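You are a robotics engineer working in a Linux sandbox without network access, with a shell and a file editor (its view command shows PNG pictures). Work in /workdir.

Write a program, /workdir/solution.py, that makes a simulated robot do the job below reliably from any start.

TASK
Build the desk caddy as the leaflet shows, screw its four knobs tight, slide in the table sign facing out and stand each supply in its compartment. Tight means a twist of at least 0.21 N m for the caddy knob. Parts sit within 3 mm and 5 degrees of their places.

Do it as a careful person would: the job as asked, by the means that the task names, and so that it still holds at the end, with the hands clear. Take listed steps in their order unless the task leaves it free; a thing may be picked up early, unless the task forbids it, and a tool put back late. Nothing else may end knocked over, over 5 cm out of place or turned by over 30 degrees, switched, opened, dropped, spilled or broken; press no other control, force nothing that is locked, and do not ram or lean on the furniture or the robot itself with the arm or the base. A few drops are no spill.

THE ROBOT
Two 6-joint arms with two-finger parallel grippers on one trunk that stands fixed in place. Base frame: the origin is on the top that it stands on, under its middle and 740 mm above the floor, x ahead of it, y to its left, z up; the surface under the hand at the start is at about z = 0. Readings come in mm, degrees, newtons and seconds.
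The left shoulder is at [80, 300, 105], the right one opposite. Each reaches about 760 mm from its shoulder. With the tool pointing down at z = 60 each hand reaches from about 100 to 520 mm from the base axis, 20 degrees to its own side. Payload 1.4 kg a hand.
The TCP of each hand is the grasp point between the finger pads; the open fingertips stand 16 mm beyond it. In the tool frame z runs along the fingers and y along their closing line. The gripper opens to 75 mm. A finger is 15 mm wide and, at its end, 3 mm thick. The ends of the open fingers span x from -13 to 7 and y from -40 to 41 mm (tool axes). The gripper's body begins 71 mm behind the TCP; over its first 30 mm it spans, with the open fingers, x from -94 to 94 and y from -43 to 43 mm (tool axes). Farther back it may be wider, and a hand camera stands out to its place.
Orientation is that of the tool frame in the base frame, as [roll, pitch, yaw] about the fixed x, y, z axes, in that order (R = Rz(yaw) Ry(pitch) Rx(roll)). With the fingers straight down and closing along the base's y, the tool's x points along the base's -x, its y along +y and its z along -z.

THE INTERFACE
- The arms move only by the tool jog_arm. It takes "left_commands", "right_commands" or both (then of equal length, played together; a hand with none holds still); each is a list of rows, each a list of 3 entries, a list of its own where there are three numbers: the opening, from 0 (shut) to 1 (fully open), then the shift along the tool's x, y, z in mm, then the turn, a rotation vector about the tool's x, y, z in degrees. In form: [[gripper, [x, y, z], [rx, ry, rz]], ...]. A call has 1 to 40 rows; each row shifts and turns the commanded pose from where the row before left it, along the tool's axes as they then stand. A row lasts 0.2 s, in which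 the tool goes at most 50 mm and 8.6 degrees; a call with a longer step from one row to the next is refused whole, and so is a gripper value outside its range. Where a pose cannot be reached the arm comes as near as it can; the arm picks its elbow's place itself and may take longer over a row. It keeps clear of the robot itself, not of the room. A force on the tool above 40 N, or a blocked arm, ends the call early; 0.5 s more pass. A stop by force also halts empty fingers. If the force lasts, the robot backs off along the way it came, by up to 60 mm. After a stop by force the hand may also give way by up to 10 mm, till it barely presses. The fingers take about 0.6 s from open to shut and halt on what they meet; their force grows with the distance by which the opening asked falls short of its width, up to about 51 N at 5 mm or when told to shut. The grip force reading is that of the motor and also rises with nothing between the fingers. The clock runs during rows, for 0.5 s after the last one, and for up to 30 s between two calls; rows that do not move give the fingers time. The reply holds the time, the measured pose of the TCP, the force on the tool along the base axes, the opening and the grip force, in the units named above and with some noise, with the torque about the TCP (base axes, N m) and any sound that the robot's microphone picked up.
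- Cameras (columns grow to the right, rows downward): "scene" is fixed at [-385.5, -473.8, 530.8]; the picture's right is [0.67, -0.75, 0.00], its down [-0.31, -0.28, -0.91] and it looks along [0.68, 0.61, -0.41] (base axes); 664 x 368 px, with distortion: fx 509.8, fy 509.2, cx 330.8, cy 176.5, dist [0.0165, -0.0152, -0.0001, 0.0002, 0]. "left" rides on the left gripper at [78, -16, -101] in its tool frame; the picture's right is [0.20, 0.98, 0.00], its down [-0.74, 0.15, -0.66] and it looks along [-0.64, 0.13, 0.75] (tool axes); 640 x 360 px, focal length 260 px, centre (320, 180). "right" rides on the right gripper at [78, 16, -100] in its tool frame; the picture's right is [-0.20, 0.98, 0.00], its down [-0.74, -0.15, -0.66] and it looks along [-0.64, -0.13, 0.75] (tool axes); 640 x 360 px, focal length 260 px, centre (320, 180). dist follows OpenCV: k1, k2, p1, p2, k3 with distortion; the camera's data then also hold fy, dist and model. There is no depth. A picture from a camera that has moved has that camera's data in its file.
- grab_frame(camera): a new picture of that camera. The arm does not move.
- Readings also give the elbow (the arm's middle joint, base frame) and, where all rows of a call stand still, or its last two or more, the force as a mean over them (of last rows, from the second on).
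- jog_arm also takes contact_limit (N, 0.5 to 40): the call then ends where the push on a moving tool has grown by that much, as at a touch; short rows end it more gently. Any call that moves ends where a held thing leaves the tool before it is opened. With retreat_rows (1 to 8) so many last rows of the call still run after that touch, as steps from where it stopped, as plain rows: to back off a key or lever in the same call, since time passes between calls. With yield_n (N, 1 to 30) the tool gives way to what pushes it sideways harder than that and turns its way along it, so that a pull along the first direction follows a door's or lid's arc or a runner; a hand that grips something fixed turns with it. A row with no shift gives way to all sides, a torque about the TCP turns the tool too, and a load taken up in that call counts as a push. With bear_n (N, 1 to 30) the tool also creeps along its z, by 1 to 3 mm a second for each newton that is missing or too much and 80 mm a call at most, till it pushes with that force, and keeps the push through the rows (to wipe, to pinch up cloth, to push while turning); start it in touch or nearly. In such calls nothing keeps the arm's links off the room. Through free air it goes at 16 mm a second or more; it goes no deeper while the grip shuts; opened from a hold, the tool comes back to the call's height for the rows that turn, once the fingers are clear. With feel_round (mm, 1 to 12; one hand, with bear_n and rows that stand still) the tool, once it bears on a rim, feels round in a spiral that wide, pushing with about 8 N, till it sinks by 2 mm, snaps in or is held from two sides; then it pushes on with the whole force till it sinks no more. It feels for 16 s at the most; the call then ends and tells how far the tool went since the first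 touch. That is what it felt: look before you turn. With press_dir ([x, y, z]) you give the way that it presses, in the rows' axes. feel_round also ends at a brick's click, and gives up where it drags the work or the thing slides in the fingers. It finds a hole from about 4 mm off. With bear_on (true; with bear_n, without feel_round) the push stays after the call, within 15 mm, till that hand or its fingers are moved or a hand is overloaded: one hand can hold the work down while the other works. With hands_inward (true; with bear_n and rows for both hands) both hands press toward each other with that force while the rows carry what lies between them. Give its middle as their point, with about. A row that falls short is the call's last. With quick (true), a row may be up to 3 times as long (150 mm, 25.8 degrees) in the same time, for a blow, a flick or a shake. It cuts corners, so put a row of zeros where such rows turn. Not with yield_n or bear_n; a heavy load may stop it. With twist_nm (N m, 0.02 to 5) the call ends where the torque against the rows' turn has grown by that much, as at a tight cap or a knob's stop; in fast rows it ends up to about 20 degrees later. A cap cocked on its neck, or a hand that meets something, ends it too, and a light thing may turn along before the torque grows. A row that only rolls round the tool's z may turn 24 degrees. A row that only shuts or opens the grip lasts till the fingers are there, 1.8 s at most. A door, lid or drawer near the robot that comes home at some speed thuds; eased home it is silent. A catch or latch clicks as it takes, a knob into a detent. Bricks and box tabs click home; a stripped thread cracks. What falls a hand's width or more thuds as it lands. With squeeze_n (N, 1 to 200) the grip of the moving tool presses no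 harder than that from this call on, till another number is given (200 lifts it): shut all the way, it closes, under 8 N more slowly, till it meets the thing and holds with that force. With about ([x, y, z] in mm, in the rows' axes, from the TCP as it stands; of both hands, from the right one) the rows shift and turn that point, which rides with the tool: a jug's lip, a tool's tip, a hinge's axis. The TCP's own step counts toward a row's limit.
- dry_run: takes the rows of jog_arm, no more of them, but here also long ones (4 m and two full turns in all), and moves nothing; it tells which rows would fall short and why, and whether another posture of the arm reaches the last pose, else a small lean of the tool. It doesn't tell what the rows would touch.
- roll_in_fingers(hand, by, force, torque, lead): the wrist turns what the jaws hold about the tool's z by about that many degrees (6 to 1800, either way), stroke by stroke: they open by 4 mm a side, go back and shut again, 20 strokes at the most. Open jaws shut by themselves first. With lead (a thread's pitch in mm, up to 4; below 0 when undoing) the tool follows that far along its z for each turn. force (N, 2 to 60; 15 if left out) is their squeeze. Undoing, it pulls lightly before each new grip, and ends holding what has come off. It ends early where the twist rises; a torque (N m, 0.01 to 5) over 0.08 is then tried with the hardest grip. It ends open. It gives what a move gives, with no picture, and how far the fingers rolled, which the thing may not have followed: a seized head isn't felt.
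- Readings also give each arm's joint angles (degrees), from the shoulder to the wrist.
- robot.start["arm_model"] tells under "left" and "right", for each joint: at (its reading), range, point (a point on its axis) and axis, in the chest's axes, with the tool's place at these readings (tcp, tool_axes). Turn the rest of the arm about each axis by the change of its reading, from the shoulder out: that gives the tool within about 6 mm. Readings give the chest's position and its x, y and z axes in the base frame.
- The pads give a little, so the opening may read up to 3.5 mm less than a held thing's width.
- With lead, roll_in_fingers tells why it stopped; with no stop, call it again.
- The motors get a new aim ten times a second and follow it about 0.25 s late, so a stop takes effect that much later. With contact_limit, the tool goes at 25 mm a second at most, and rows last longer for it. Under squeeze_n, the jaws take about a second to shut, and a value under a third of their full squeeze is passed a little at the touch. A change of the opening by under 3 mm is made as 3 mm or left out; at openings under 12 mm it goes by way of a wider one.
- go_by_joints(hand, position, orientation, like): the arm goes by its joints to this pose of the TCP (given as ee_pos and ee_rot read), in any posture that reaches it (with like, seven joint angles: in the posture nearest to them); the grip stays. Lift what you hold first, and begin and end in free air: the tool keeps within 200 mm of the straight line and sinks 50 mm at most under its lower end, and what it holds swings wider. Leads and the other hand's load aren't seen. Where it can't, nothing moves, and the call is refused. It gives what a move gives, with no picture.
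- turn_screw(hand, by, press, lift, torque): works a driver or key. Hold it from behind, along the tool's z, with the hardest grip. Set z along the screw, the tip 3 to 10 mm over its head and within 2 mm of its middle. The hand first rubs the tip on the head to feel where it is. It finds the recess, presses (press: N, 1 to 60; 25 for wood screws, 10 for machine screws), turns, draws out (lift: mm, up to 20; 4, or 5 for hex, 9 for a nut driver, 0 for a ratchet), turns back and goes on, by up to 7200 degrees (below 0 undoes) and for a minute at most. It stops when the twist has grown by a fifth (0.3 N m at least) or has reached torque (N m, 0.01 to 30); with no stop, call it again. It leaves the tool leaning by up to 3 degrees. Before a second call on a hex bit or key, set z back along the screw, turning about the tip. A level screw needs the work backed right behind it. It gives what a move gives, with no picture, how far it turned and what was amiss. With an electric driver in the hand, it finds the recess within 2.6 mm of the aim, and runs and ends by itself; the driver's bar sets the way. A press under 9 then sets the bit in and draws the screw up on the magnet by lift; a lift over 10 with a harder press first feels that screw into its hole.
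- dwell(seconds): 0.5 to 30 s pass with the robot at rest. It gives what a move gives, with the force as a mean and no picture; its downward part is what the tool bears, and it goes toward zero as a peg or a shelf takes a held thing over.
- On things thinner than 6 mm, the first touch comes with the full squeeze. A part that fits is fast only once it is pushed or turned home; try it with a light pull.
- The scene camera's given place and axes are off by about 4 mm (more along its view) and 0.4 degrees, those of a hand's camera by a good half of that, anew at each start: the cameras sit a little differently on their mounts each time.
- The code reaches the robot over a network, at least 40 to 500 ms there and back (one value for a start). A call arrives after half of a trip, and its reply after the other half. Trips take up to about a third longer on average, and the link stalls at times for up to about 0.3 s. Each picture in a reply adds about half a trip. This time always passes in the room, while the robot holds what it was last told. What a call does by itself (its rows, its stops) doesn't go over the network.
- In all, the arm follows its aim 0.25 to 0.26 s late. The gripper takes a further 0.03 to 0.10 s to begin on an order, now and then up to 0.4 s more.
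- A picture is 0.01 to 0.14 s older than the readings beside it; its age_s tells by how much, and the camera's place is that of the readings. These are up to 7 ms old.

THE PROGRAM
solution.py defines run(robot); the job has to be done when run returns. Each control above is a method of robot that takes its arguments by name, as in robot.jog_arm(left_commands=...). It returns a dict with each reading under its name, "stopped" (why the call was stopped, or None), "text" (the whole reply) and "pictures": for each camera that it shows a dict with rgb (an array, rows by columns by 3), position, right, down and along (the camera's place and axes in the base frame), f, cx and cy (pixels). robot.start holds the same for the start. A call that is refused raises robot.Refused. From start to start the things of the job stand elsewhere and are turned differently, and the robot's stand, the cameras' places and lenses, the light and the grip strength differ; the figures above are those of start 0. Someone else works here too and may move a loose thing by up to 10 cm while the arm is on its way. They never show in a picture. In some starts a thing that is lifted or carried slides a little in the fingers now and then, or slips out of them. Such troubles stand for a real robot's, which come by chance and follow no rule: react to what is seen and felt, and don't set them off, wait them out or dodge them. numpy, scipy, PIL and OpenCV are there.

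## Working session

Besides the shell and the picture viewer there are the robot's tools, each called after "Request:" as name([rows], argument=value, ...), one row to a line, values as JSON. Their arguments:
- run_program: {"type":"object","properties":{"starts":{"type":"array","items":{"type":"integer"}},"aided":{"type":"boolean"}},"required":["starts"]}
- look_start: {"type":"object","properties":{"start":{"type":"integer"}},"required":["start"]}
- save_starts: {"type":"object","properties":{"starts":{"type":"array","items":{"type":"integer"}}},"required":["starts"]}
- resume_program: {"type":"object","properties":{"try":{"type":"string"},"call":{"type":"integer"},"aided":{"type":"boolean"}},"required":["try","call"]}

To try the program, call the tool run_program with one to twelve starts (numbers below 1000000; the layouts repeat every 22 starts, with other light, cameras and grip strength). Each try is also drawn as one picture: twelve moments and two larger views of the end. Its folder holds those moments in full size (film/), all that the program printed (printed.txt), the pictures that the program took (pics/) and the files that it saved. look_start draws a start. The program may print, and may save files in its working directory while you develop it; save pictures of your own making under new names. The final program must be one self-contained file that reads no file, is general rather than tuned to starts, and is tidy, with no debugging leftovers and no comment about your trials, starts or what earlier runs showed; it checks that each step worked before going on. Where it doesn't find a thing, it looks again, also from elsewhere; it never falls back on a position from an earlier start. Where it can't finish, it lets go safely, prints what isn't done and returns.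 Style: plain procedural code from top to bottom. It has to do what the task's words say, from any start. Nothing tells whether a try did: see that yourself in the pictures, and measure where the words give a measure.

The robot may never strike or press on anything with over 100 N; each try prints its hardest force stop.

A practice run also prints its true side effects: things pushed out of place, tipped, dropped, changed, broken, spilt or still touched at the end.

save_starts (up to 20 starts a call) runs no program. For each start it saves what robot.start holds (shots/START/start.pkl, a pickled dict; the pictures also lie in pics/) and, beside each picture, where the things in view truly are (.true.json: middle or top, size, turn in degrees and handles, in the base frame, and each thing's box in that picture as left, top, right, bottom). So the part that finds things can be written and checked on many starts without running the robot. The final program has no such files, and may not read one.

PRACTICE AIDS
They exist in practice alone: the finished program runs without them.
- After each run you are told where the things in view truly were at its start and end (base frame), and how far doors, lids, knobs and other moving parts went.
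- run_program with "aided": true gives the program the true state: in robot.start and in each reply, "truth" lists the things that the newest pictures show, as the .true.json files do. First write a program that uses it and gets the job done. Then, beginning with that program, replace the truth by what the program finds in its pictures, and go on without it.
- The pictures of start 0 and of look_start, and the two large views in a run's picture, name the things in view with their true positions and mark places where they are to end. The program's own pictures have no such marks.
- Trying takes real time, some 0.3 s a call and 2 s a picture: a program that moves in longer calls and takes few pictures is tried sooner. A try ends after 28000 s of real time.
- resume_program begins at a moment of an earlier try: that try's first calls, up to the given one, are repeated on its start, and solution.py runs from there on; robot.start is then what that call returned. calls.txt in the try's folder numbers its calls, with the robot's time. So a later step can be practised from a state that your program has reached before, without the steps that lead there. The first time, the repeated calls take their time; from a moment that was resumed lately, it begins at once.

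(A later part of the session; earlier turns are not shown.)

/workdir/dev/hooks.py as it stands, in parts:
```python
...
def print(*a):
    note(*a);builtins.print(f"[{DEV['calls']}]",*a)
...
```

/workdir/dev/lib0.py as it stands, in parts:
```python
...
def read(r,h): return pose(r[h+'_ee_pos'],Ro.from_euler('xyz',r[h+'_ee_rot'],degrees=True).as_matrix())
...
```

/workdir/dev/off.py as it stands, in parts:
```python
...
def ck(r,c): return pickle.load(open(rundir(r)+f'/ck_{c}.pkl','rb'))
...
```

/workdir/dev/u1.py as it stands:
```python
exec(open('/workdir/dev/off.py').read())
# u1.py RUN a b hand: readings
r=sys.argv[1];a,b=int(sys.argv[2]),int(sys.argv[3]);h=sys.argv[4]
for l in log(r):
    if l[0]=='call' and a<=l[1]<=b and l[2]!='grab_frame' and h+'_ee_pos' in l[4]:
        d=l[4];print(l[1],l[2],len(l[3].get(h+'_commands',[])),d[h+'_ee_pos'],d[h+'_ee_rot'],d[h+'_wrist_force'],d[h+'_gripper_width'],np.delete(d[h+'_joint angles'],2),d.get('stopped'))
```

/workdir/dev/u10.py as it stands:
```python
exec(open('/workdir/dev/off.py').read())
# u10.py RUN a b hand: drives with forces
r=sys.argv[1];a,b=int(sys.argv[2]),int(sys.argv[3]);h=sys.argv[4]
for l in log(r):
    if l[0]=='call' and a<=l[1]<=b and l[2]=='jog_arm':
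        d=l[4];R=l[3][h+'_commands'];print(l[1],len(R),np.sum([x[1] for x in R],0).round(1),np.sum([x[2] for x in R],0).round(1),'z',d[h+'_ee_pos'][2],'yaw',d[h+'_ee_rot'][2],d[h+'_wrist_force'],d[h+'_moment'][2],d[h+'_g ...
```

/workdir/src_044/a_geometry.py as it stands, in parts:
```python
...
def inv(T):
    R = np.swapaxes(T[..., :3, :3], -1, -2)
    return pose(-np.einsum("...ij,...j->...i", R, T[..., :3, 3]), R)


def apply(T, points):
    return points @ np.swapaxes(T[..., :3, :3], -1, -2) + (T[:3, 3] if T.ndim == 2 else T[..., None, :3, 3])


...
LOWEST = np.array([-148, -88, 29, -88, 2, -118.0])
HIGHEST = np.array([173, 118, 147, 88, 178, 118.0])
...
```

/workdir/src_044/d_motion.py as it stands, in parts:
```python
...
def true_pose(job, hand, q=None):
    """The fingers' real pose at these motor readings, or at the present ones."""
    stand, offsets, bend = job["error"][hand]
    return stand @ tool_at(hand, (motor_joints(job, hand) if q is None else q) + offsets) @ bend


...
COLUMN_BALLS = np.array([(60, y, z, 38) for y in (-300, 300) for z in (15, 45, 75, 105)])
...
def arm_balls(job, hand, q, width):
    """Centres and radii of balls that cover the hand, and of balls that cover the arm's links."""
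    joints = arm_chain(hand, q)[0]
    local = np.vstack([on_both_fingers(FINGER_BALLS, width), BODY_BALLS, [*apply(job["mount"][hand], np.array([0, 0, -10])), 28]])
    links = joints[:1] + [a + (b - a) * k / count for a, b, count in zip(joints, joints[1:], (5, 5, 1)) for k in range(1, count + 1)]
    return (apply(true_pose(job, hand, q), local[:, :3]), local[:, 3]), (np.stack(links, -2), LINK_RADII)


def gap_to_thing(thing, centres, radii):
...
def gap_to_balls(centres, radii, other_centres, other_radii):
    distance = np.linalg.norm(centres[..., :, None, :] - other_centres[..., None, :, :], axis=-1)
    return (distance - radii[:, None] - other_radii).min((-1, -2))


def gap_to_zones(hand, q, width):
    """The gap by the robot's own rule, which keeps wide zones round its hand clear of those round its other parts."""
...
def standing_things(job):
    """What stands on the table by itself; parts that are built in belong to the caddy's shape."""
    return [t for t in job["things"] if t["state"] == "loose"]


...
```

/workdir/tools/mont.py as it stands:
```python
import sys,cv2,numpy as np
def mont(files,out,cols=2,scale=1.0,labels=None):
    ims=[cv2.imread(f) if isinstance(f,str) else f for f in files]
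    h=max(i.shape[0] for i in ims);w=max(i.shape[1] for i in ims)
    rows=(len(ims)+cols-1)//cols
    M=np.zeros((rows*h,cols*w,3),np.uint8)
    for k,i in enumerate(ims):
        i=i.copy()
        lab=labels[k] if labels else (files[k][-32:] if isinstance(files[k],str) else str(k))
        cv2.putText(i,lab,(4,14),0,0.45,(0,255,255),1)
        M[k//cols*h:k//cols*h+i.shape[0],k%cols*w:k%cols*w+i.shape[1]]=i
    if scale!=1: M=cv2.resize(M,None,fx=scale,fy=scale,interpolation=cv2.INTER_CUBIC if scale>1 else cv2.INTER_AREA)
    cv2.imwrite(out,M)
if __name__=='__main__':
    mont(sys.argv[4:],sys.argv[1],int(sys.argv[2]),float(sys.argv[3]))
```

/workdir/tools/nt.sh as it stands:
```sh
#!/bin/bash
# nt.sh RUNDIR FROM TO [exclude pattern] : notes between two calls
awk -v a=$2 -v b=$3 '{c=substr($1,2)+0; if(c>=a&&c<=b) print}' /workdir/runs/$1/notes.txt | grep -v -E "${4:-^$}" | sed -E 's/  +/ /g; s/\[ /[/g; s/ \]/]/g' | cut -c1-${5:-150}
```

```bash
cd /workdir && grep -n "def colour_share" -A32 src/c_vision.py; grep -n "def colour_maps" -B12 -A30 src/c_vision.py; cat dev/u5.py; cat dev/r3.py | head -40
```

```text
213:def colour_share(view, bodies):
214-    """How much the visible part of the first body has the colours that it should have."""
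215-    pixels = project(view, apply(bodies[0]["pose"], bodies[0]["model"]["points"]))
216-    (u0, v0), (u1, v1) = pixels.min(0), pixels.max(0)
217-    grid = np.stack(np.meshgrid(np.linspace(u0, u1, 30), np.linspace(v0, v1, 30)), -1).reshape(-1, 2)
218-    grid = grid[inside(view, grid)]
219-    _, who, colour = cast(bodies, view["camera"][:3, 3], rays(view, grid))
220-    mine = (who == 0) & (colour != OTHER)
221-    columns, rows = grid[mine].round().astype(int).T
222-    return view["like"][colour[mine], rows, columns].sum(dtype=float) / max(mine.sum(), 20)
223-
224-
225-def colour_match(view, bodies, share):
226-    """The colour share; a round lid may glare, so one whose outline fits very well just passes without its colour."""
227-    return max(colour_share(view, bodies), 0.35 * (share > 0.85 and is_round(bodies[0])))
228-
229-
1-# ---------------------------------------------------------------- pictures
2-
3-USUAL_TINT = np.array([-0.13, -0.11, 5.05])
4-
5-
6-def log_colours(rgb):
7-    """Red and blue against green, and the brightness, on a logarithmic scale."""
8-    log = np.log(cv2.GaussianBlur(rgb.astype(np.float32), (0, 0), 0.8) + 6)
9-    return np.stack([log[..., 0] - log[..., 1], log[..., 2] - log[..., 1], log.max(2)])
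10-
11-
12:def colour_maps(rgb, tint):
13-    """For each colour, how much each pixel looks like it; tint is how the table looks to this camera."""
14-    a, b, light = log_colours(rgb) - np.float32(tint - USUAL_TINT * [1, 1, 0])[:, None, None]
15-    table = (np.hypot(a - USUAL_TINT[0], b - USUAL_TINT[1]) < 0.05) & (light > -0.7)
16-    if table.mean() > 0.03:
17-        light = light - np.median(light[table])
18-    like = np.zeros((OTHER + 1,) + a.shape, np.float16)
19-    like[TABLE] = band(a, -0.3, -0.22, -0.08, -0.03) * band(b, -0.36, -0.26, -0.03, 0.05) * ramp(light, -1.1, -0.8)
20-    like[WOOD] = band(a, 0.0, 0.07, 0.22, 0.32) * band(b, -0.75, -0.55, -0.2, -0.12) * ramp(light, -1.0, -0.7)
21-    like[BROWN] = band(a, 0.1, 0.22, 0.5, 0.62) * band(b, -0.95, -0.8, -0.24, -0.15)
22-    like[RED] = ramp(a, 0.45, 0.65) * ramp(b + 0.6 * a, -0.1, 0.15)
23-    like[YELLOW] = band(a, -0.1, 0.0, 0.32, 0.42) * ramp(b, -0.62, -0.85)
24-    like[GREEN] = ramp(a, -0.25, -0.42) * ramp(b, -0.25, -0.42)
25-    like[BLUE] = ramp(b, 0.15, 0.35) * ramp(a, 0.02, -0.1)
26-    like[TEAL] = ramp(a, -0.28, -0.42) * band(b, -0.28, -0.18, 0.1, 0.2)
27-    like[WHITE] = band(a, -0.08, -0.04, 0.05, 0.09) * band(b, -0.2, -0.14, 0.06, 0.12) * ramp(light, -0.6, -0.35)
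28-    like[ORANGE] = ramp(a, 0.4, 0.52) * ramp(b + 0.6 * a, -0.15, -0.35)
29-    like[PURPLE] = ramp(a, 0.08, 0.2) * ramp(b, 0.2, 0.35)
30-    like[BLACK] = band(b, -0.32, -0.22, 0.12, 0.2) * np.maximum(band(a, -0.14, -0.07, 0.1, 0.18) * ramp(light, -0.45, -0.75),
31-                                                                band(a, -0.28, -0.2, 0.16, 0.24) * ramp(light, -1.05, -1.3))
32-    return like
33-
34-
35-def project(view, points):
36-    local = apply(inv(view["camera"]), points)
37-    return view["focal"] * local[..., :2] / np.maximum(local[..., 2:], 1) + view["centre"]
38-
39-
40-def rays(view, pixels):
41-    flat = (pixels - view["centre"]) / view["focal"]
42-    return np.concatenate([flat, np.ones(pixels.shape[:-1] + (1,))], -1) @ view["camera"][:3, :3].T
exec(open('/workdir/dev/bench.py').read())
r=sys.argv[1];V=views(r,[int(c) for c in sys.argv[2].split(',')])
np.set_printoptions(precision=2,suppress=True)
for c,v in V.items():
    job=job_of(v);t=job['held'][v['hand']]
    note=lambda *a:print(c,*a);t0=time.time();locate_in_hand(job,v,t);print(time.time()-t0)
exec(open('/workdir/dev/bench.py').read())
# r3.py RUN calls [scale]: pictures with the things drawn as believed before the fit
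r=sys.argv[1];V=views(r,[int(c) for c in sys.argv[2].split(',')]);ims=[];s=float(sys.argv[3]) if len(sys.argv)>3 else 1
for c,v in V.items():
    job=job_of(v);t=job['held'][v['hand']]
    for B in ([],([t] if t else [])+[fing(v)]+[u for u in job['things'] if u['state']=='loose' and np.linalg.norm((u['pose']-v['tool'])[:2,3])<130]): im=draw(v,B,s=s);cv2.putText(im,f'{c}',(5,20),0,.6,(0,255,255),2);ims.append(im)
cv2.imwrite('/workdir/v/v2.png',np.vstack([np.hstack(ims[i:i+2]) for i in range(0,len(ims),2)]))
```

```bash
cd /workdir && bash tools/nt.sh 044_start328 1215 1260 "lag|signs" 200; ls runs/044_start328/pics | sed -n 1,400p | grep -E "^12[23]" | head; python3 dev/u1.py 044_start328 1226 1240 right
```

```text
[1215 2249s] locate caddy 0.77 0.66 [-0.71 -1.34 -0.05 0.11 0.09 -0.3]
[1215 2249s] reach miss [1.79 0.13 -0.94 0.16 -0.06 -0.3]
[1216 2251s] settle [-0.47 0.45 -0.96 -0.49 -0.25 0.08]
[1217 2258s] width 4.4 8.8
[1222 2265s] locate caddy 0.79 0.69 [-1.24 -0.79 0.26 -0.32 -0.16 -0.58]
[1222 2265s] CHECKPOINT before table sign
[1222 2265s] direct table sign 6.83
[1222 2265s] choice build right table sign 28.14 [0. -58.45] 0.0
[1225 2271s] locate table sign 0.99 0.99 [1.35 -3.14 -0.48 -0.58 -0.04 -0.17]
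[1226 2271s] reach miss [-5.78 -1.92 -21.03 0.68 -9.02 -0.19]
[1228 2274s] locate table sign 0.84 0.99 [1.03 1.2 0.63 0.2 -0.23 0.01]
[1228 2274s] reach miss [-2.66 1.7 0.87 -0.56 -0.29 0.04]
[1230 2277s] locate table sign 0.96 0.98 [0.18 0.01 0.13 -0.02 -0.2 0.03]
[1230 2277s] reach miss [1.27 0.14 -0.56 0.07 -0.19 -0.01]
[1231 2280s] settle [1.3 -0.29 -5.82 1.23 -0.64 0.48]
[1232 2281s] settle [0.93 -0.02 -5.15 0.64 -0.27 0.32]
[1232 2281s] Trouble: the hand does not settle over the table sign
[1233 2283s] CHECKPOINT before table sign
[1233 2283s] direct table sign 9.53
[1233 2283s] choice build right table sign 28.14 [0. -58.45] 0.0
[1236 2285s] locate table sign 0.9 0.99 [-0.64 -0.73 -0.5 -0.15 0.02 0.11]
[1237 2285s] reach miss [-3.1 -0.7 -20. 0.18 -3.74 0.1]
[1239 2289s] locate table sign 0.92 0.99 [0.42 0.87 -0.25 0.29 0.13 -0.18]
[1239 2289s] reach miss [-1.14 1.53 0.42 -0.45 0.12 -0.1]
[1240 2291s] settle [1.17 -0.69 -6.23 1.05 -0.84 0.18]
[1241 2293s] settle [0.28 0.29 -5.75 0.71 -0.28 0.48]
[1241 2293s] Trouble: the hand does not settle over the table sign
[1242 2294s] CHECKPOINT before table sign
[1242 2294s] direct table sign 11.71
[1242 2294s] choice build right table sign 28.14 [0. -58.45] 0.0
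[1245 2297s] locate table sign 0.85 0.99 [-0.49 -0.6 0.38 0. 0.05 0.11]
[1246 2297s] reach miss [-3.28 -0.78 -19.39 -0.02 -3.67 0.11]
[1248 2300s] locate table sign 0.97 0.98 [0.82 0.51 0.46 -0.19 -0.27 0.02]
[1248 2300s] reach miss [-0.01 1.26 0.5 0.21 -0.46 -0.03]
[1249 2303s] settle [0.76 -0.16 -6.19 0.99 -0.8 0.41]
[1250 2304s] settle [0.92 -0.4 -5.69 0.77 -0.17 0.14]
[1250 2304s] Trouble: the hand does not settle over the table sign
[1251 2306s] CHECKPOINT before table sign
[1251 2306s] direct table sign 14.51
[1251 2306s] choice build right table sign 28.14 [0. -58.45] 0.0
[1254 2308s] locate table sign 0.89 0.99 [-0.89 -0.85 -0.51 0.04 0.26 -0.02]
[1255 2308s] reach miss [-3.58 -0.57 -20.04 -0.15 -3.62 -0.06]
[1257 2311s] locate table sign 0.99 0.99 [1.01 1.04 0.25 0.15 -0.2 -0.03]
[1257 2311s] reach miss [-1.02 1.85 -0.62 -0.44 -0.23 -0.23]
[1259 2314s] locate table sign 0.85 0.98 [-0.15 -0.07 0.3 -0.06 0.14 0.08]
[1259 2314s] reach miss [-0.41 -0.52 0.56 -0.03 0.29 0.24]
[1260 2316s] settle [0.96 -0.06 -5.11 1.05 -1. 0.32]
1236_right.json
1236_right.png
123_left.json
123_left.png
1227 jog_arm 7 [147.9, -278.7, 81.4] [161.1, -9.6, -86.7] [1.7, 2.1, 1.4] 23.3 [ 34.2 -15.7 133.5  83.3  88.2 -57.8] None
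1229 jog_arm 6 [150.1, -282.3, 83.0] [161.7, -9.9, -86.6] [1.2, 3.1, 1.5] 23.3 [ 33.5 -16.2 133.4  83.6  89.1 -58.5] None
1231 jog_arm 6 [145.5, -287.3, 68.0] [162.1, -20.7, -83.2] [0.9, -3.9, 10.7] 23.0 [ 42.7 -10.7 137.3  80.1  95.3 -49.5] None
1232 jog_arm 3 [145.0, -287.2, 67.3] [161.4, -21.0, -82.9] [0.9, -2.7, 16.7] 22.9 [ 42.8 -10.1 137.4  80.1  95.1 -49.6] None
1233 jog_arm 4 [143.1, -291.4, 82.4] [159.4, -21.8, -81.7] [-0.8, 0.9, -2.6] 23.3 [ 42.2 -10.7 135.2  84.7  95.4 -50.7] None
1235 jog_arm 4 [156.2, -274.2, 99.6] [161.8, -6.6, -87.7] [-1.2, 2.7, -1.8] 23.3 [ 31.6 -16.3 128.5  86.9  86.7 -60.1] None
1238 jog_arm 6 [148.3, -280.0, 81.4] [161.3, -10.0, -86.5] [0.8, 3.7, 1.2] 23.3 [ 34.3 -15.8 133.6  83.3  88.7 -57.7] None
1240 jog_arm 5 [146.0, -287.0, 67.5] [162.0, -20.3, -83.1] [1.1, -2.3, 10.7] 23.0 [ 42.4 -10.9 137.3  80.   95.1 -50.1] None
```

```bash
cd /workdir && ls runs/044_start328/pics | grep png | grep -E "^12[2-9][0-9]_|^13[0-4][0-9]_" | tr '\n' ' '; cat runs/044_start328/calls.txt | sed -n 1225,1235p | cut -c1-200; sed -n 1,104p src/b_models.py | grep -n -i "sign\|finger" 
```

```text
1236_right.png 1243_right.png 1249_right.png 1263_right.png 1267_right.png 1270_right.png 1277_right.png 1280_right.png 1283_right.png 1290_right.png 1293_right.png 1296_right.png 1298_right.png 1304_right.png 1307_right.png 1314_right.png 1317_right.png 1323_right.png 1326_right.png 1328_right.png 1334_right.png 1337_right.png 1343_right.png 1346_right.png 1348_right.png 1225 2271.4 s grab_frame
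1226 2272.3 s dry_run
1227 2274.5 s jog_arm
1228 2274.9 s grab_frame
1229 2277.2 s jog_arm
1230 2277.6 s grab_frame
1231 2279.9 s jog_arm
1232 2281.4 s jog_arm
1233 2283.1 s jog_arm
1234 2283.7 s dry_run
1235 2285.3 s jog_arm
62:def finger_model(width):
63:    """Both fingers at this opening and the gripper's body, in the tool frame."""
96:SIGN = make_model([(-24, 24, -1.4, 1.5, 0, 50, WOOD), (-23, 23, -1.5, -1.4, 1, 37, WHITE), (-23, 23, -1.5, -1.4, 37, 49, BLACK)], step=2.0)
```

```bash
cd /workdir && SRC=src_044 python3 dev/r3.py 044_start328 1230,1239 1.3
```

```text
(no output)
```

View /workdir/v/v2.png

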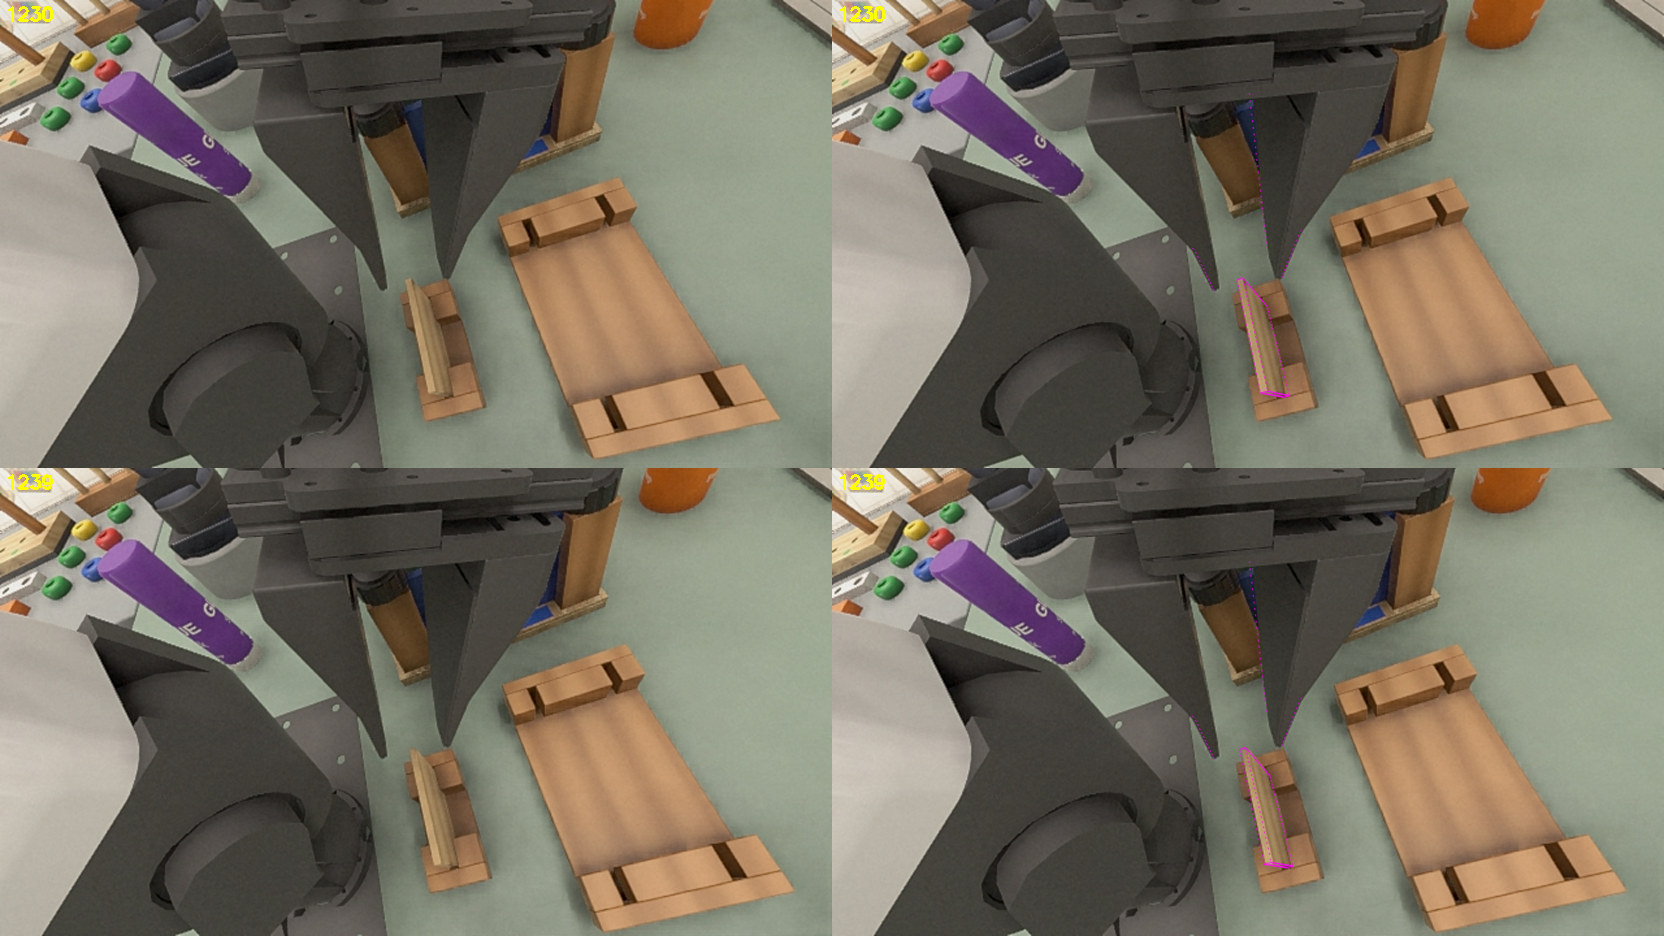

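```bash
cd /workdir && cat dev/bench.py | head -60; cat dev/u12.py
```

```text
exec(open('/workdir/dev/off.py').read())
import time,collections,os
note=lambda *a:None
def with_models(things):
    for t in things[1:]: t.update({a:b for a,b in [k for k in KINDS if k['name']==t['name']][0].items() if a!='signs'})
    b=[(t['model'],t['seat']) for t in things if is_in(t)]
    things[0]['model']=joined([(BASE,np.eye(4))]+b) if b else BASE
def job_of(v):
    with_models(v['things']);held=[t for t in v['things'] if t['state']=='held']
    return dict(things=v['things'],caddy=v['things'][0],held={v['hand']:held[0] if held else None},racks=[])
if __name__=='__main__' and sys.argv[0].endswith('bench.py'):
  S=collections.defaultdict(list);t0=time.time()
  for r in sys.argv[2:]:
    n=collections.Counter()
    for l in log(r):
        if l[0]!='view' or 'pose' not in l[2]['things'][1]: continue
        d=l[2];held=[t for t in d['things'] if t['state']=='held'];near=[t for t in d['things'] if t['state']=='loose' and np.linalg.norm((t['pose']-d['tool'])[:2,3])<(130 if t['name']=='caddy' else 30) and d['tool'][2,3]<200]
        todo=[t for t in held+near if (n.update([(t['name'],t['state'])]) or True) and n[t['name'],t['state']]%(1 if t['name']=='knob' else 12 if t['name']=='caddy' else 4)==0]
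        if not todo: continue
        v=toview(d);job=job_of(v)
        for t in todo:
            if t['state']=='held':
                got=[];note=lambda *a:got.append(a);locate_in_hand(job,v,t);S[t['name']+' held'].append((max(got[0][2:4]),r,l[1]))
            else:
                got=[];note=lambda *a:got.append(a);locate(job,v,t,12);S[t['name']].append((got[-1][2],r,l[1]))
  pickle.dump(S,open(sys.argv[1],'wb'))
  for k,s in sorted(S.items()):
    x=np.array([a[0] for a in s]);print(k.ljust(20),len(x),'mean',x.mean().round(2),'low',[(round(float(a),2),r[4:],c) for a,r,c in sorted(s)[:3]])
  print(time.time()-t0)
exec(open('/workdir/dev/off.py').read())
import time
np.set_printoptions(precision=2,suppress=True)
note=print
job=ck('044_start325',1297)
T={t['name']:t for t in job['things']}
T['pencil tube']['pose']=upright(326,-248)
t0=time.time()
for w in ways_to_take(job,[T['crayon tube']]): print(w[0],len(w[2]),w[3].min())
try: choose(job,[T['crayon tube']])
except RuntimeError as e: print(e)
print(time.time()-t0)
```

```bash
cd /workdir && cat > dev/w1.py <<'EOF'
exec(open('/workdir/dev/off.py').read())
np.set_printoptions(precision=1,suppress=True,linewidth=200)
job=ck('044_start328',1233)
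hand='right'
for q in ([42.7,-10.7,137.3,80.1,95.3,-49.5],[42.8,-10.1,137.4,80.1,95.1,-49.6]):
    q=np.array([q]);
    (c,r),(l,lr)=arm_balls(job,hand,q,23)
    print('tool',true_pose(job,hand,q)[0,:3,3])
    for t in standing_things(job)+job['racks']:
        g=[gap_to_thing(t,c[:,i:i+1],r[i:i+1])[0] for i in range(len(r))]
        if min(g)<25: print(t.get('name','rack'),t['pose'][:3,3],min(g),c[0,np.argmin(g)],r[np.argmin(g)])
    print('column',gap_to_balls(c,r,COLUMN_BALLS[:,:3],COLUMN_BALLS[:,3]),'links',gap_to_balls(c,r,l[...,:5,:],22),'zones',gap_to_zones(hand,q,23))
    print(l[0])
    print(c[0][-11:],r[-11:])
print(LOWEST,HIGHEST)
EOF
python3 dev/w1.py; python3 dev/u10.py 044_start328 1231 1232 right | cut -c1-250
```

```text
tool [ 144.6 -290.1   66.7]
caddy [ 199.  -139.6    0.3] 5.232646571030017 [ 176.2 -203.6   91.7] 12.0
table sign [ 138.5 -307.8    5.3] 6.791312250239539 [ 129.  -297.6   60.1] 3.0
column [29.5] links [29.6] zones [4.6]
[[  74.7 -286.4  105. ]
 [  67.5 -293.1  156.9]
 [  60.3 -299.7  208.8]
 [  53.1 -306.4  260.6]
 [  45.9 -313.   312.5]
 [  38.7 -319.7  364.4]
 [  72.8 -288.1  344.8]
 [ 107.  -256.6  325.2]
 [ 141.2 -225.1  305.7]
 [ 175.3 -193.6  286.1]
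 [ 209.5 -162.   266.5]
 [ 185.1 -184.6  200.4]]
[[ 176.2 -203.6   91.7]
 [ 175.8 -186.    90. ]
 [ 181.  -191.7  115.6]
 [ 142.8 -191.5  127.4]
 [ 184.4 -221.4  127.1]
 [ 146.2 -221.2  138.8]
 [ 188.  -252.9  139.2]
 [ 149.8 -252.8  151. ]
 [ 174.3 -202.7  161.8]
 [ 179.6 -285.5  180.3]
 [ 168.6 -328.7  199.6]] [12. 11. 24. 24. 24. 24. 24. 24. 45. 16. 28.]
tool [ 143.6 -290.2   65.9]
caddy [ 199.  -139.6    0.3] 3.6937471071022916 [ 175.3 -203.5   90. ] 12.0
table sign [ 138.5 -307.8    5.3] 7.515790301701841 [ 127.8 -297.8   59.5] 3.0
column [28.4] links [29.] zones [3.9]
[[  74.7 -286.4  105. ]
 [  67.9 -292.7  157. ]
 [  61.1 -299.   209. ]
 [  54.3 -305.3  260.9]
 [  47.5 -311.6  312.9]
 [  40.7 -317.9  364.9]
 [  74.6 -286.4  344.8]
 [ 108.6 -255.   324.6]
 [ 142.5 -223.6  304.5]
 [ 176.4 -192.2  284.3]
 [ 210.4 -160.7  264.2]
 [ 185.4 -183.9  198.5]]
[[ 175.3 -203.5   90. ]
 [ 174.9 -185.9   88.3]
 [ 180.4 -191.5  113.8]
 [ 142.3 -191.3  126.1]
 [ 184.  -221.1  125.4]
 [ 145.9 -220.9  137.6]
 [ 187.8 -252.6  137.6]
 [ 149.7 -252.4  149.9]
 [ 174.2 -202.3  160.2]
 [ 179.9 -284.9  179. ]
 [ 169.1 -328.   198.7]] [12. 11. 24. 24. 24. 24. 24. 24. 45. 16. 28.]
[-148.  -88.   29.  -88.    2. -118.] [173. 118. 147.  88. 178. 118.]
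1231 6 [-0.3  1.  22.7] [-0.3 12.4 -0. ] z 68.0 yaw -83.2 [0.9, -3.9, 10.7] -0.09 23.0  
1232 3 [-2.7  1.5  6.4] [-1.7  0.1 -1.1] z 67.3 yaw -82.9 [0.9, -2.7, 16.7] -0.18 22.9  
```

```bash
cd /workdir && sed -n 1,104p src/b_models.py | cut -c1-210
```

```text
# ---------------------------------------------------------------- shapes of the things

TABLE, WOOD, BROWN, RED, YELLOW, GREEN, BLUE, TEAL, WHITE, ORANGE, PURPLE, BLACK, OTHER = range(13)


def make_model(boxes=(), cylinders=(), hulls=(), lines=(), step=2.5):
    """A shape with points along its edges.

    Boxes are (x0, x1, y0, y1, z0, z1, colour), upright cylinders (x, y, radius, z0, z1, colour),
    hulls are corner lists of black convex pieces, and lines are further edges (from, to).
    """
    boxes, cylinders = np.array(boxes, float).reshape(-1, 7), np.array(cylinders, float).reshape(-1, 6)
    low, high = np.minimum(boxes[:, 0:6:2], boxes[:, 1:6:2]), np.maximum(boxes[:, 0:6:2], boxes[:, 1:6:2])
    points, directions, unit = [np.zeros((0, 3))], [np.zeros((0, 3))], np.eye(3)
    for lo, hi in zip(low, high):
        for i in np.flatnonzero(hi - lo >= 2):
            j, k = (i + 1) % 3, (i + 2) % 3
            around = 0.01 * np.array([a * unit[j] + b * unit[k] for a in (-1, 1) for b in (-1, 1)])
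            for u, v in ((lo[j], lo[k]), (lo[j], hi[k]), (hi[j], lo[k]), (hi[j], hi[k])):
                p = spaced(lo[i], hi[i], step)[:, None] * unit[i] + u * unit[j] + v * unit[k]
                near = (p[:, None] + around)[:, :, None]
                filled = ((near > low) & (near < high)).all(3).any(2).sum(1)
                p = p[(filled == 1) | ((filled == 3) & ((hi - lo).min() > 0.5))]
                points.append(p)
                directions.append(np.tile(unit[i], (len(p), 1)))
    for x, y, radius, z0, z1, _ in cylinders:
        rim = spin(Z, spaced(0, 360, min(30, np.degrees(step / radius))))
        for z in (z0, z1) if z1 - z0 > 0.5 else (z1,):
            points.append([x, y, z] + radius * rim[..., X])
            directions.append(rim[..., Y])
    for a, b in np.array(lines, float):
        length = np.linalg.norm(b - a)
        points.append(a + spaced(0, 1, step / length)[:, None] * (b - a))
        directions.append(np.tile((b - a) / length, (len(points[-1]), 1)))
    points = np.vstack(points)
    return dict(boxes=boxes, low=low, high=high, cylinders=cylinders, step=step,
                hulls=[ConvexHull(corners).equations for corners in hulls],
                colours=np.r_[boxes[:, 6], cylinders[:, 5], [BLACK] * len(hulls)].astype(int),
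                points=points, directions=np.vstack(directions), bounds=(points.min(0), points.max(0)))


def spaced(start, end, step):
    count = max(4, int((end - start) / step))
    return start + (np.arange(count) + 0.5) / count * (end - start)


def mirrored(boxes):
    return boxes + [(-b[1], -b[0]) + b[2:] for b in boxes]


def joined(parts):
    """One model from (model, pose) pairs that are turned by quarter turns only."""
    boxes, cylinders = [], []
    for model, T in parts:
        for lo, hi, colour in zip(apply(T, model["low"]), apply(T, model["high"]), model["colours"]):
            boxes.append([*np.c_[lo, hi].ravel().round(3), colour])
        for x, y, radius, z0, z1, colour in model["cylinders"]:
            cylinders.append([*apply(T, np.array([x, y, 0]))[:2], radius, z0 + T[2, 3], z1 + T[2, 3], colour])
    return make_model(boxes, cylinders, step=3.0)


def finger_model(width):
    """Both fingers at this opening and the gripper's body, in the tool frame."""
    tip, knee, shoulder = (7.06, 2.08, 13.37), (7.96, 6.43, -14.79), (9.02, 21.45, -53.51)
    end, far_knee, far_top = (2.97, 0, 17.01), (-9.22, 0, 10.79), (-44.91, 0, -40.53)
    lower = [tip, knee, end, far_knee, (7.06, 0, 13.4), (7.96, 0, -14.8), (-27, 0, -14.8), (-27, 3, -14.8)]
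    upper = [knee, shoulder, far_top, (7.96, 0, -14.8), (-27, 0, -14.8), (14, 0, -68), (14, 26, -66), (-50, 0, -68)]
    hulls, lines = [], []
    for s in (1, -1):
        flip, shift = np.array([1, s, 1]), np.array([0, s * width / 2, 0])
        hulls += [np.array(corners) * flip + shift for corners in (lower, upper)]
        lines += list(np.array([(tip, knee), (knee, shoulder), (far_knee, far_top)]) * flip + shift)
    hulls.append([(x, y, z) for x in (-60, 12) for y in (-36, 36) for z in (-110, -70)])
    return make_model(hulls=hulls, lines=lines)


STUD, FLOOR, POCKET_FLOOR, RIM, STUD_TOP = 54.0, 10.0, 6.6, 72.0, 80.0
CORNERS = [(-STUD, -STUD), (STUD, -STUD), (STUD, STUD), (-STUD, STUD)]
BASE = make_model(
    [(-70, 70, -70, 70, 0, POCKET_FLOOR, WOOD)]
    + [b + (POCKET_FLOOR, FLOOR, WOOD) for b in ((-70, 70, -41.5, 41.5), (-41.5, 41.5, -70, 70), (-70, 70, 66.5, 70),
                                                 (-70, 70, -70, -66.5), (66.5, 70, -70, 70), (-70, -66.5, -70, 70))]
    + [(-36, 36, -68.2, -58, FLOOR, FLOOR + 0.1, RED), (58, 68.2, -36, 36, FLOOR, FLOOR + 0.1, YELLOW),
       (-36, 36, 58, 68.2, FLOOR, FLOOR + 0.1, GREEN), (-68.2, -58, -36, 36, FLOOR, FLOOR + 0.1, BLUE)],
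    [(x, y, radius, z0, z1, OTHER) for x, y in CORNERS for radius, z0, z1 in ((2.7, POCKET_FLOOR, 72), (2.9, 72, 79.6))],
    step=3.0)
POST = make_model([(-12, 6, -12, 6, 0, 66, BROWN), (-12, 12, -12, -3, 0, 66, BROWN), (-12, -3, -12, 12, 0, 66, BROWN),
                   (3, 12, 3, 12, 0, 66, BROWN)], [(0, 0, 3.4, 66, 66.1, OTHER)], step=2.0)
SOLID_POST = make_model([(-12, 12, -12, 12, 0, 66, BROWN)])
WALL = {colour: make_model([(-47.5, 47.5, -2.5, 2.5, 0, 62, colour)] + mirrored([(2.5, 6.3, 2.5, 6.3, 0, 62, colour)]))
        for colour in (YELLOW, GREEN, BLUE)}
WALL[RED] = make_model([(-47.5, 47.5, -2.5, 2.5, 0, 62, RED), (-28.1, 28.1, -8.4, -2.5, 24, 28, RED)] + mirrored(
    [(2.5, 6.3, 2.5, 6.3, 0, 62, RED), (24.5, 28.1, -8.4, -2.5, 28, 62, RED), (20.6, 24.5, -8.4, -6.4, 28, 62, RED)]))
LOWER = make_model([(-51, 51, -2, 2, 0, 30, WHITE)] + mirrored([(2.5, 51, -2, 2, 30, 60, WHITE)]))
UPPER = make_model([(-51, 51, -2, 2, 30, 60, TEAL)] + mirrored([(2.5, 51, -2, 2, 0, 30, TEAL)]))
SIGN = make_model([(-24, 24, -1.4, 1.5, 0, 50, WOOD), (-23, 23, -1.5, -1.4, 1, 37, WHITE), (-23, 23, -1.5, -1.4, 37, 49, BLACK)], step=2.0)
KNOB = make_model(cylinders=[(0, 0, 13.8, 0, 11, BLACK), (0, 0, 11.5, 11, 14.3, BLACK)], step=2.0)
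CRAYONS = make_model(cylinders=[(0, 0, 20.2, 0, 84, ORANGE), (0, 0, 20.5, 84, 102, ORANGE)])
STICK = make_model(cylinders=[(0, 0, 14.6, 0, 12.5, WHITE), (0, 0, 15, 12.5, 110, PURPLE)])
PENCILS = make_model(cylinders=[(0, 0, 17.2, 0, 94, BLACK), (0, 0, 17.5, 94, 112, BLACK)])
BOTTLE = make_model(cylinders=[(0, 0, 19, 0, 15.7, WHITE), (0, 0, 19, 15.7, 67.5, TEAL), (0, 0, 19, 67.5, 90.4, WHITE),
                               (0, 0, 9, 90.4, 100.6, WHITE), (0, 0, 10.5, 100.6, 110.4, TEAL), (0, 0, 3, 110.4, 130, TEAL)])
```

```bash
cd /workdir && cat >> dev/w1.py <<'EOF'
T=true_pose(job,hand,q)[0]
for t in job['things']:
    if t['name']=='knob':
        P=apply(inv(T)@job['caddy']['pose']@t['seat'],np.array([[r*np.cos(a),r*np.sin(a),z] for r,z in ((13.8,11),(11.5,14.3)) for a in np.arange(0,6.28,.8)]))
        if np.linalg.norm(P[0])<130: print(P)
EOF
python3 dev/w1.py | tail -17; ls runs/044_start328/film; grep -n "true\|end" runs/044_start328/*.txt | head -3 | cut -c1-300
```

```text
[-148.  -88.   29.  -88.    2. -118.] [173. 118. 147.  88. 178. 118.]
[[-72.2 -10.2 -53. ]
 [-82.1 -10.8 -57.3]
 [-90.2  -3.9 -58.2]
 [-91.8   6.3 -55.3]
 [-85.8  13.6 -50.2]
 [-75.8  13.6 -46.1]
 [-68.    6.3 -45.5]
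 [-67.   -4.  -48.7]
 [-72.2  -7.3 -55.7]
 [-80.4  -7.7 -59.3]
 [-87.2  -2.  -60.1]
 [-88.5   6.6 -57.6]
 [-83.5  12.6 -53.4]
 [-75.2  12.6 -50. ]
 [-68.7   6.5 -49.4]
 [-67.9  -2.  -52.1]]
00_0s.png
01_81s.png
02_138s.png
03_308s.png
04_484s.png
05_845s.png
06_1044s.png
07_1431s.png
08_1773s.png
09_2416s.png
10_2821s.png
11_3155s.png
```

```bash
cd /workdir && for r in 311 313 325 326 327 328; do grep -h "PULLED" runs/044_start$r/notes.txt | cut -c1-150; done | awk '{print}' | head -70
```

```text
[681 1202s] PULLED [ 0.    0.04  0.   -0.02  0.03 -0.02 -0.04 -0.05  0.02  0.01 -0.01 -0.03] 0.08
[718 1285s] PULLED [0.13 0.19 0.15 0.2  0.25 0.18 0.27 0.28 0.32 0.37] 0.08
[821 1504s] PULLED [0.24 0.32 0.31 0.4 ] 0.08
[893 1621s] PULLED [-0.01  0.04 -0.02 -0.04 -0.02  0.   -0.08 -0.03 -0.01 -0.01 -0.03  0.02] 0.08
[916 1656s] PULLED [ 0.03  0.04  0.02 -0.02 -0.02 -0.02  0.    0.02  0.    0.   -0.03  0.01] 0.08
[950 1710s] PULLED [-0.01  0.01  0.02 -0.02 -0.03  0.   -0.02  0.01  0.03 -0.02 -0.02 -0.01] 0.08
[990 1778s] PULLED [ 0.02 -0.02  0.03 -0.02  0.02  0.    0.    0.05 -0.03  0.    0.    0.  ] 0.08
[1025 1834s] PULLED [-0.01 -0.04 -0.02  0.03 -0.01  0.01 -0.03 -0.01 -0.03 -0.03  0.01 -0.01] 0.08
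[1054 1880s] PULLED [-0.01  0.01  0.02  0.   -0.01  0.   -0.03  0.01  0.   -0.05 -0.02  0.01] 0.08
[1116 1988s] PULLED [-0.05  0.04  0.    0.05  0.02  0.06  0.04  0.03  0.    0.03  0.01 -0.02] 0.08
[1146 2035s] PULLED [ 0.01  0.01 -0.01  0.   -0.03  0.    0.    0.01 -0.01  0.   -0.02  0.02] 0.08
[1190 2122s] PULLED [0.14 0.15 0.15 0.26 0.28 0.35] 0.08
[1260 2233s] PULLED [ 0.    0.    0.04 -0.01  0.01  0.01  0.02  0.05  0.04  0.02  0.03  0.  ] 0.08
[1289 2280s] PULLED [ 0.03  0.    0.06  0.01  0.04 -0.02 -0.04 -0.01  0.05  0.01  0.02 -0.02] 0.08
[1318 2327s] PULLED [ 0.04  0.    0.   -0.03  0.01  0.08 -0.05 -0.02  0.    0.   -0.01  0.04] 0.08
[1342 2364s] PULLED [ 0.02  0.    0.03  0.02  0.    0.01  0.01  0.    0.02  0.03  0.04 -0.02] 0.08
[1366 2401s] PULLED [ 0.    0.01  0.    0.03  0.05  0.03 -0.01  0.03  0.02  0.02 -0.1   0.02] 0.08
[1390 2438s] PULLED [-0.01  0.03  0.02  0.02 -0.02  0.04  0.02 -0.02 -0.01  0.01 -0.01  0.03] 0.08
[1414 2475s] PULLED [-0.02  0.   -0.02 -0.05 -0.03  0.01  0.    0.03  0.   -0.01 -0.01  0.02] 0.08
[1438 2512s] PULLED [ 0.05 -0.01  0.02  0.    0.01 -0.01  0.01 -0.02  0.    0.   -0.01  0.03] 0.08
[1462 2550s] PULLED [ 0.04  0.02  0.   -0.03 -0.06 -0.03 -0.04 -0.03  0.    0.   -0.02  0.01] 0.08
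[1485 2585s] PULLED [ 0.02  0.01 -0.01  0.03 -0.04 -0.01 -0.01 -0.02 -0.06  0.02  0.03  0.01] 0.08
[1531 2664s] PULLED [ 0.    0.02  0.03  0.02  0.    0.    0.    0.04  0.   -0.03  0.02  0.03] 0.08
[1560 2712s] PULLED [ 0.02 -0.01 -0.07 -0.02  0.01  0.   -0.01  0.04 -0.02  0.01  0.01  0.04] 0.08
[1589 2758s] PULLED [-0.03  0.02 -0.01  0.01  0.    0.    0.   -0.08 -0.01  0.03  0.01 -0.02] 0.08
[1619 2806s] PULLED [ 0.02  0.02 -0.03  0.02 -0.02 -0.01 -0.04  0.03 -0.02 -0.03 -0.01  0.01] 0.08
[1643 2843s] PULLED [-0.04 -0.01 -0.03  0.01 -0.08 -0.03  0.01 -0.01  0.06  0.02  0.01 -0.03] 0.08
[1706 2970s] PULLED [0.22 0.22 0.2  0.3  0.28 0.27 0.14 0.14 0.23 0.27 0.33 0.33] 0.08
[1745 3038s] PULLED [0.3  0.3  0.33 0.19 0.28 0.3  0.19 0.16 0.31 0.42] 0.08
[668 962s] PULLED [0.12 0.15 0.24 0.28 0.31 0.38] 0.11
[777 1129s] PULLED [ 0.   -0.01 -0.03 -0.01 -0.01 -0.01 -0.01 -0.02  0.   -0.01 -0.02  0.  ] 0.08
[805 1180s] PULLED [0.03 0.09 0.13 0.17 0.22 0.31 0.35] 0.08
[913 1338s] PULLED [ 0.02 -0.06 -0.01  0.   -0.02 -0.02  0.03 -0.05  0.01 -0.01 -0.03  0.03] 0.08
[957 1410s] PULLED [0.13 0.13 0.19 0.15 0.13 0.12 0.13 0.18 0.18 0.14 0.2  0.21] 0.08
[987 1442s] PULLED [0.03 0.04 0.02 0.18 0.21 0.15 0.01 0.08 0.04 0.14 0.19 0.29] 0.08
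[1009 1466s] PULLED [0.13 0.18 0.21 0.34] 0.08
[1155 1721s] PULLED [0.2  0.25 0.23 0.27 0.24 0.24 0.24 0.33 0.3  0.29 0.25 0.36] 0.09
[662 1028s] PULLED [0.18 0.16 0.3  0.36] 0.09
[838 1328s] PULLED [0.07 0.04 0.04 0.07 0.02 0.07 0.08 0.05 0.02 0.1  0.19 0.24] 0.1
[865 1358s] PULLED [0.02 0.17 0.18 0.14 0.18 0.14 0.35] 0.1
[1016 1620s] PULLED [ 0.01  0.02  0.01 -0.01 -0.02 -0.01  0.   -0.01 -0.02 -0.02 -0.04 -0.01] 0.08
[1053 1684s] PULLED [0.24 0.24 0.28 0.33 0.37] 0.08
[1180 1926s] PULLED [0.2  0.22 0.24 0.23 0.3  0.36] 0.08
[703 1218s] PULLED [0.2  0.21 0.28 0.32 0.36] 0.08
[822 1458s] PULLED [0.11 0.21 0.2  0.28 0.36] 0.08
[896 1583s] PULLED [ 0.   -0.01 -0.04 -0.01  0.    0.    0.   -0.03 -0.02 -0.03 -0.05 -0.01] 0.08
[920 1617s] PULLED [-0.02  0.02 -0.02 -0.01 -0.05 -0.03 -0.03 -0.02 -0.03 -0.02 -0.04  0.01] 0.08
[944 1652s] PULLED [ 0.    0.04 -0.03 -0.12 -0.01 -0.04 -0.07 -0.03 -0.04 -0.02  0.    0.01] 0.08
[968 1686s] PULLED [-0.03 -0.03  0.   -0.01  0.02 -0.04 -0.02 -0.03 -0.05  0.01 -0.01  0.  ] 0.08
[992 1721s] PULLED [ 0.03 -0.05 -0.01 -0.03  0.03  0.01 -0.02 -0.02 -0.04 -0.03  0.   -0.04] 0.08
[1027 1782s] PULLED [ 0.   -0.05 -0.01 -0.01 -0.02  0.02 -0.03 -0.07  0.01 -0.02 -0.02  0.  ] 0.08
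[1057 1832s] PULLED [-0.06  0.    0.    0.02 -0.02 -0.05 -0.02 -0.01 -0.02  0.   -0.05  0.03] 0.08
[1084 1901s] PULLED [0.19 0.34] 0.08
[1179 2076s] PULLED [ 0.    0.03  0.02  0.02 -0.03 -0.06  0.   -0.01  0.02 -0.02 -0.02  0.  ] 0.08
[1203 2111s] PULLED [ 0.   -0.03  0.02  0.02 -0.02 -0.01 -0.04 -0.04 -0.05 -0.02 -0.02  0.  ] 0.08
[1227 2145s] PULLED [-0.01 -0.04  0.04 -0.02 -0.04  0.04  0.    0.   -0.03 -0.02 -0.01 -0.01] 0.08
[1251 2178s] PULLED [-0.06 -0.01 -0.02  0.02 -0.01 -0.05 -0.05  0.   -0.04 -0.02 -0.01 -0.03] 0.08
[1274 2211s] PULLED [ 0.01 -0.02 -0.03  0.02 -0.04 -0.01  0.02 -0.02 -0.02  0.02  0.   -0.02] 0.08
[1304 2256s] PULLED [ 0.02 -0.02 -0.01  0.01 -0.06 -0.03 -0.02 -0.01  0.   -0.04 -0.01  0.01] 0.08
[1328 2290s] PULLED [ 0.05  0.03  0.   -0.04 -0.02  0.    0.   -0.07 -0.06 -0.04 -0.02 -0.03] 0.08
[1357 2335s] PULLED [-0.02  0.02  0.01 -0.05 -0.01 -0.03 -0.04  0.01 -0.07  0.01  0.   -0.01] 0.08
[1381 2369s] PULLED [-0.01 -0.03  0.02  0.01 -0.01 -0.03 -0.01 -0.05 -0.03  0.   -0.02 -0.03] 0.08
[1411 2414s] PULLED [-0.03  0.01  0.01  0.   -0.09 -0.03 -0.02 -0.04 -0.03 -0.03 -0.04 -0.02] 0.08
[1435 2448s] PULLED [ 0.05  0.02 -0.03  0.02 -0.03  0.03 -0.05 -0.04 -0.01 -0.05 -0.03 -0.05] 0.08
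[1459 2482s] PULLED [-0.03 -0.01  0.01 -0.03 -0.03  0.02 -0.02 -0.04  0.02 -0.02  0.02  0.02] 0.08
[1483 2515s] PULLED [-0.05  0.    0.03 -0.03 -0.02  0.01 -0.04 -0.03 -0.01 -0.01 -0.01  0.  ] 0.08
[1526 2611s] PULLED [0.16 0.2  0.17 0.17 0.19 0.18 0.24 0.22 0.27 0.17 0.2  0.31] 0.08
[1549 2641s] PULLED [0.13 0.13 0.2  0.24 0.27 0.32 0.35] 0.08
[606 877s] PULLED [ 0.    0.01  0.03  0.02  0.01  0.05  0.04  0.02  0.03 -0.01  0.01  0.02] 0.08
[630 907s] PULLED [ 0.02  0.04 -0.03  0.08 -0.03  0.06  0.03  0.02  0.02  0.06  0.02  0.02] 0.08
```

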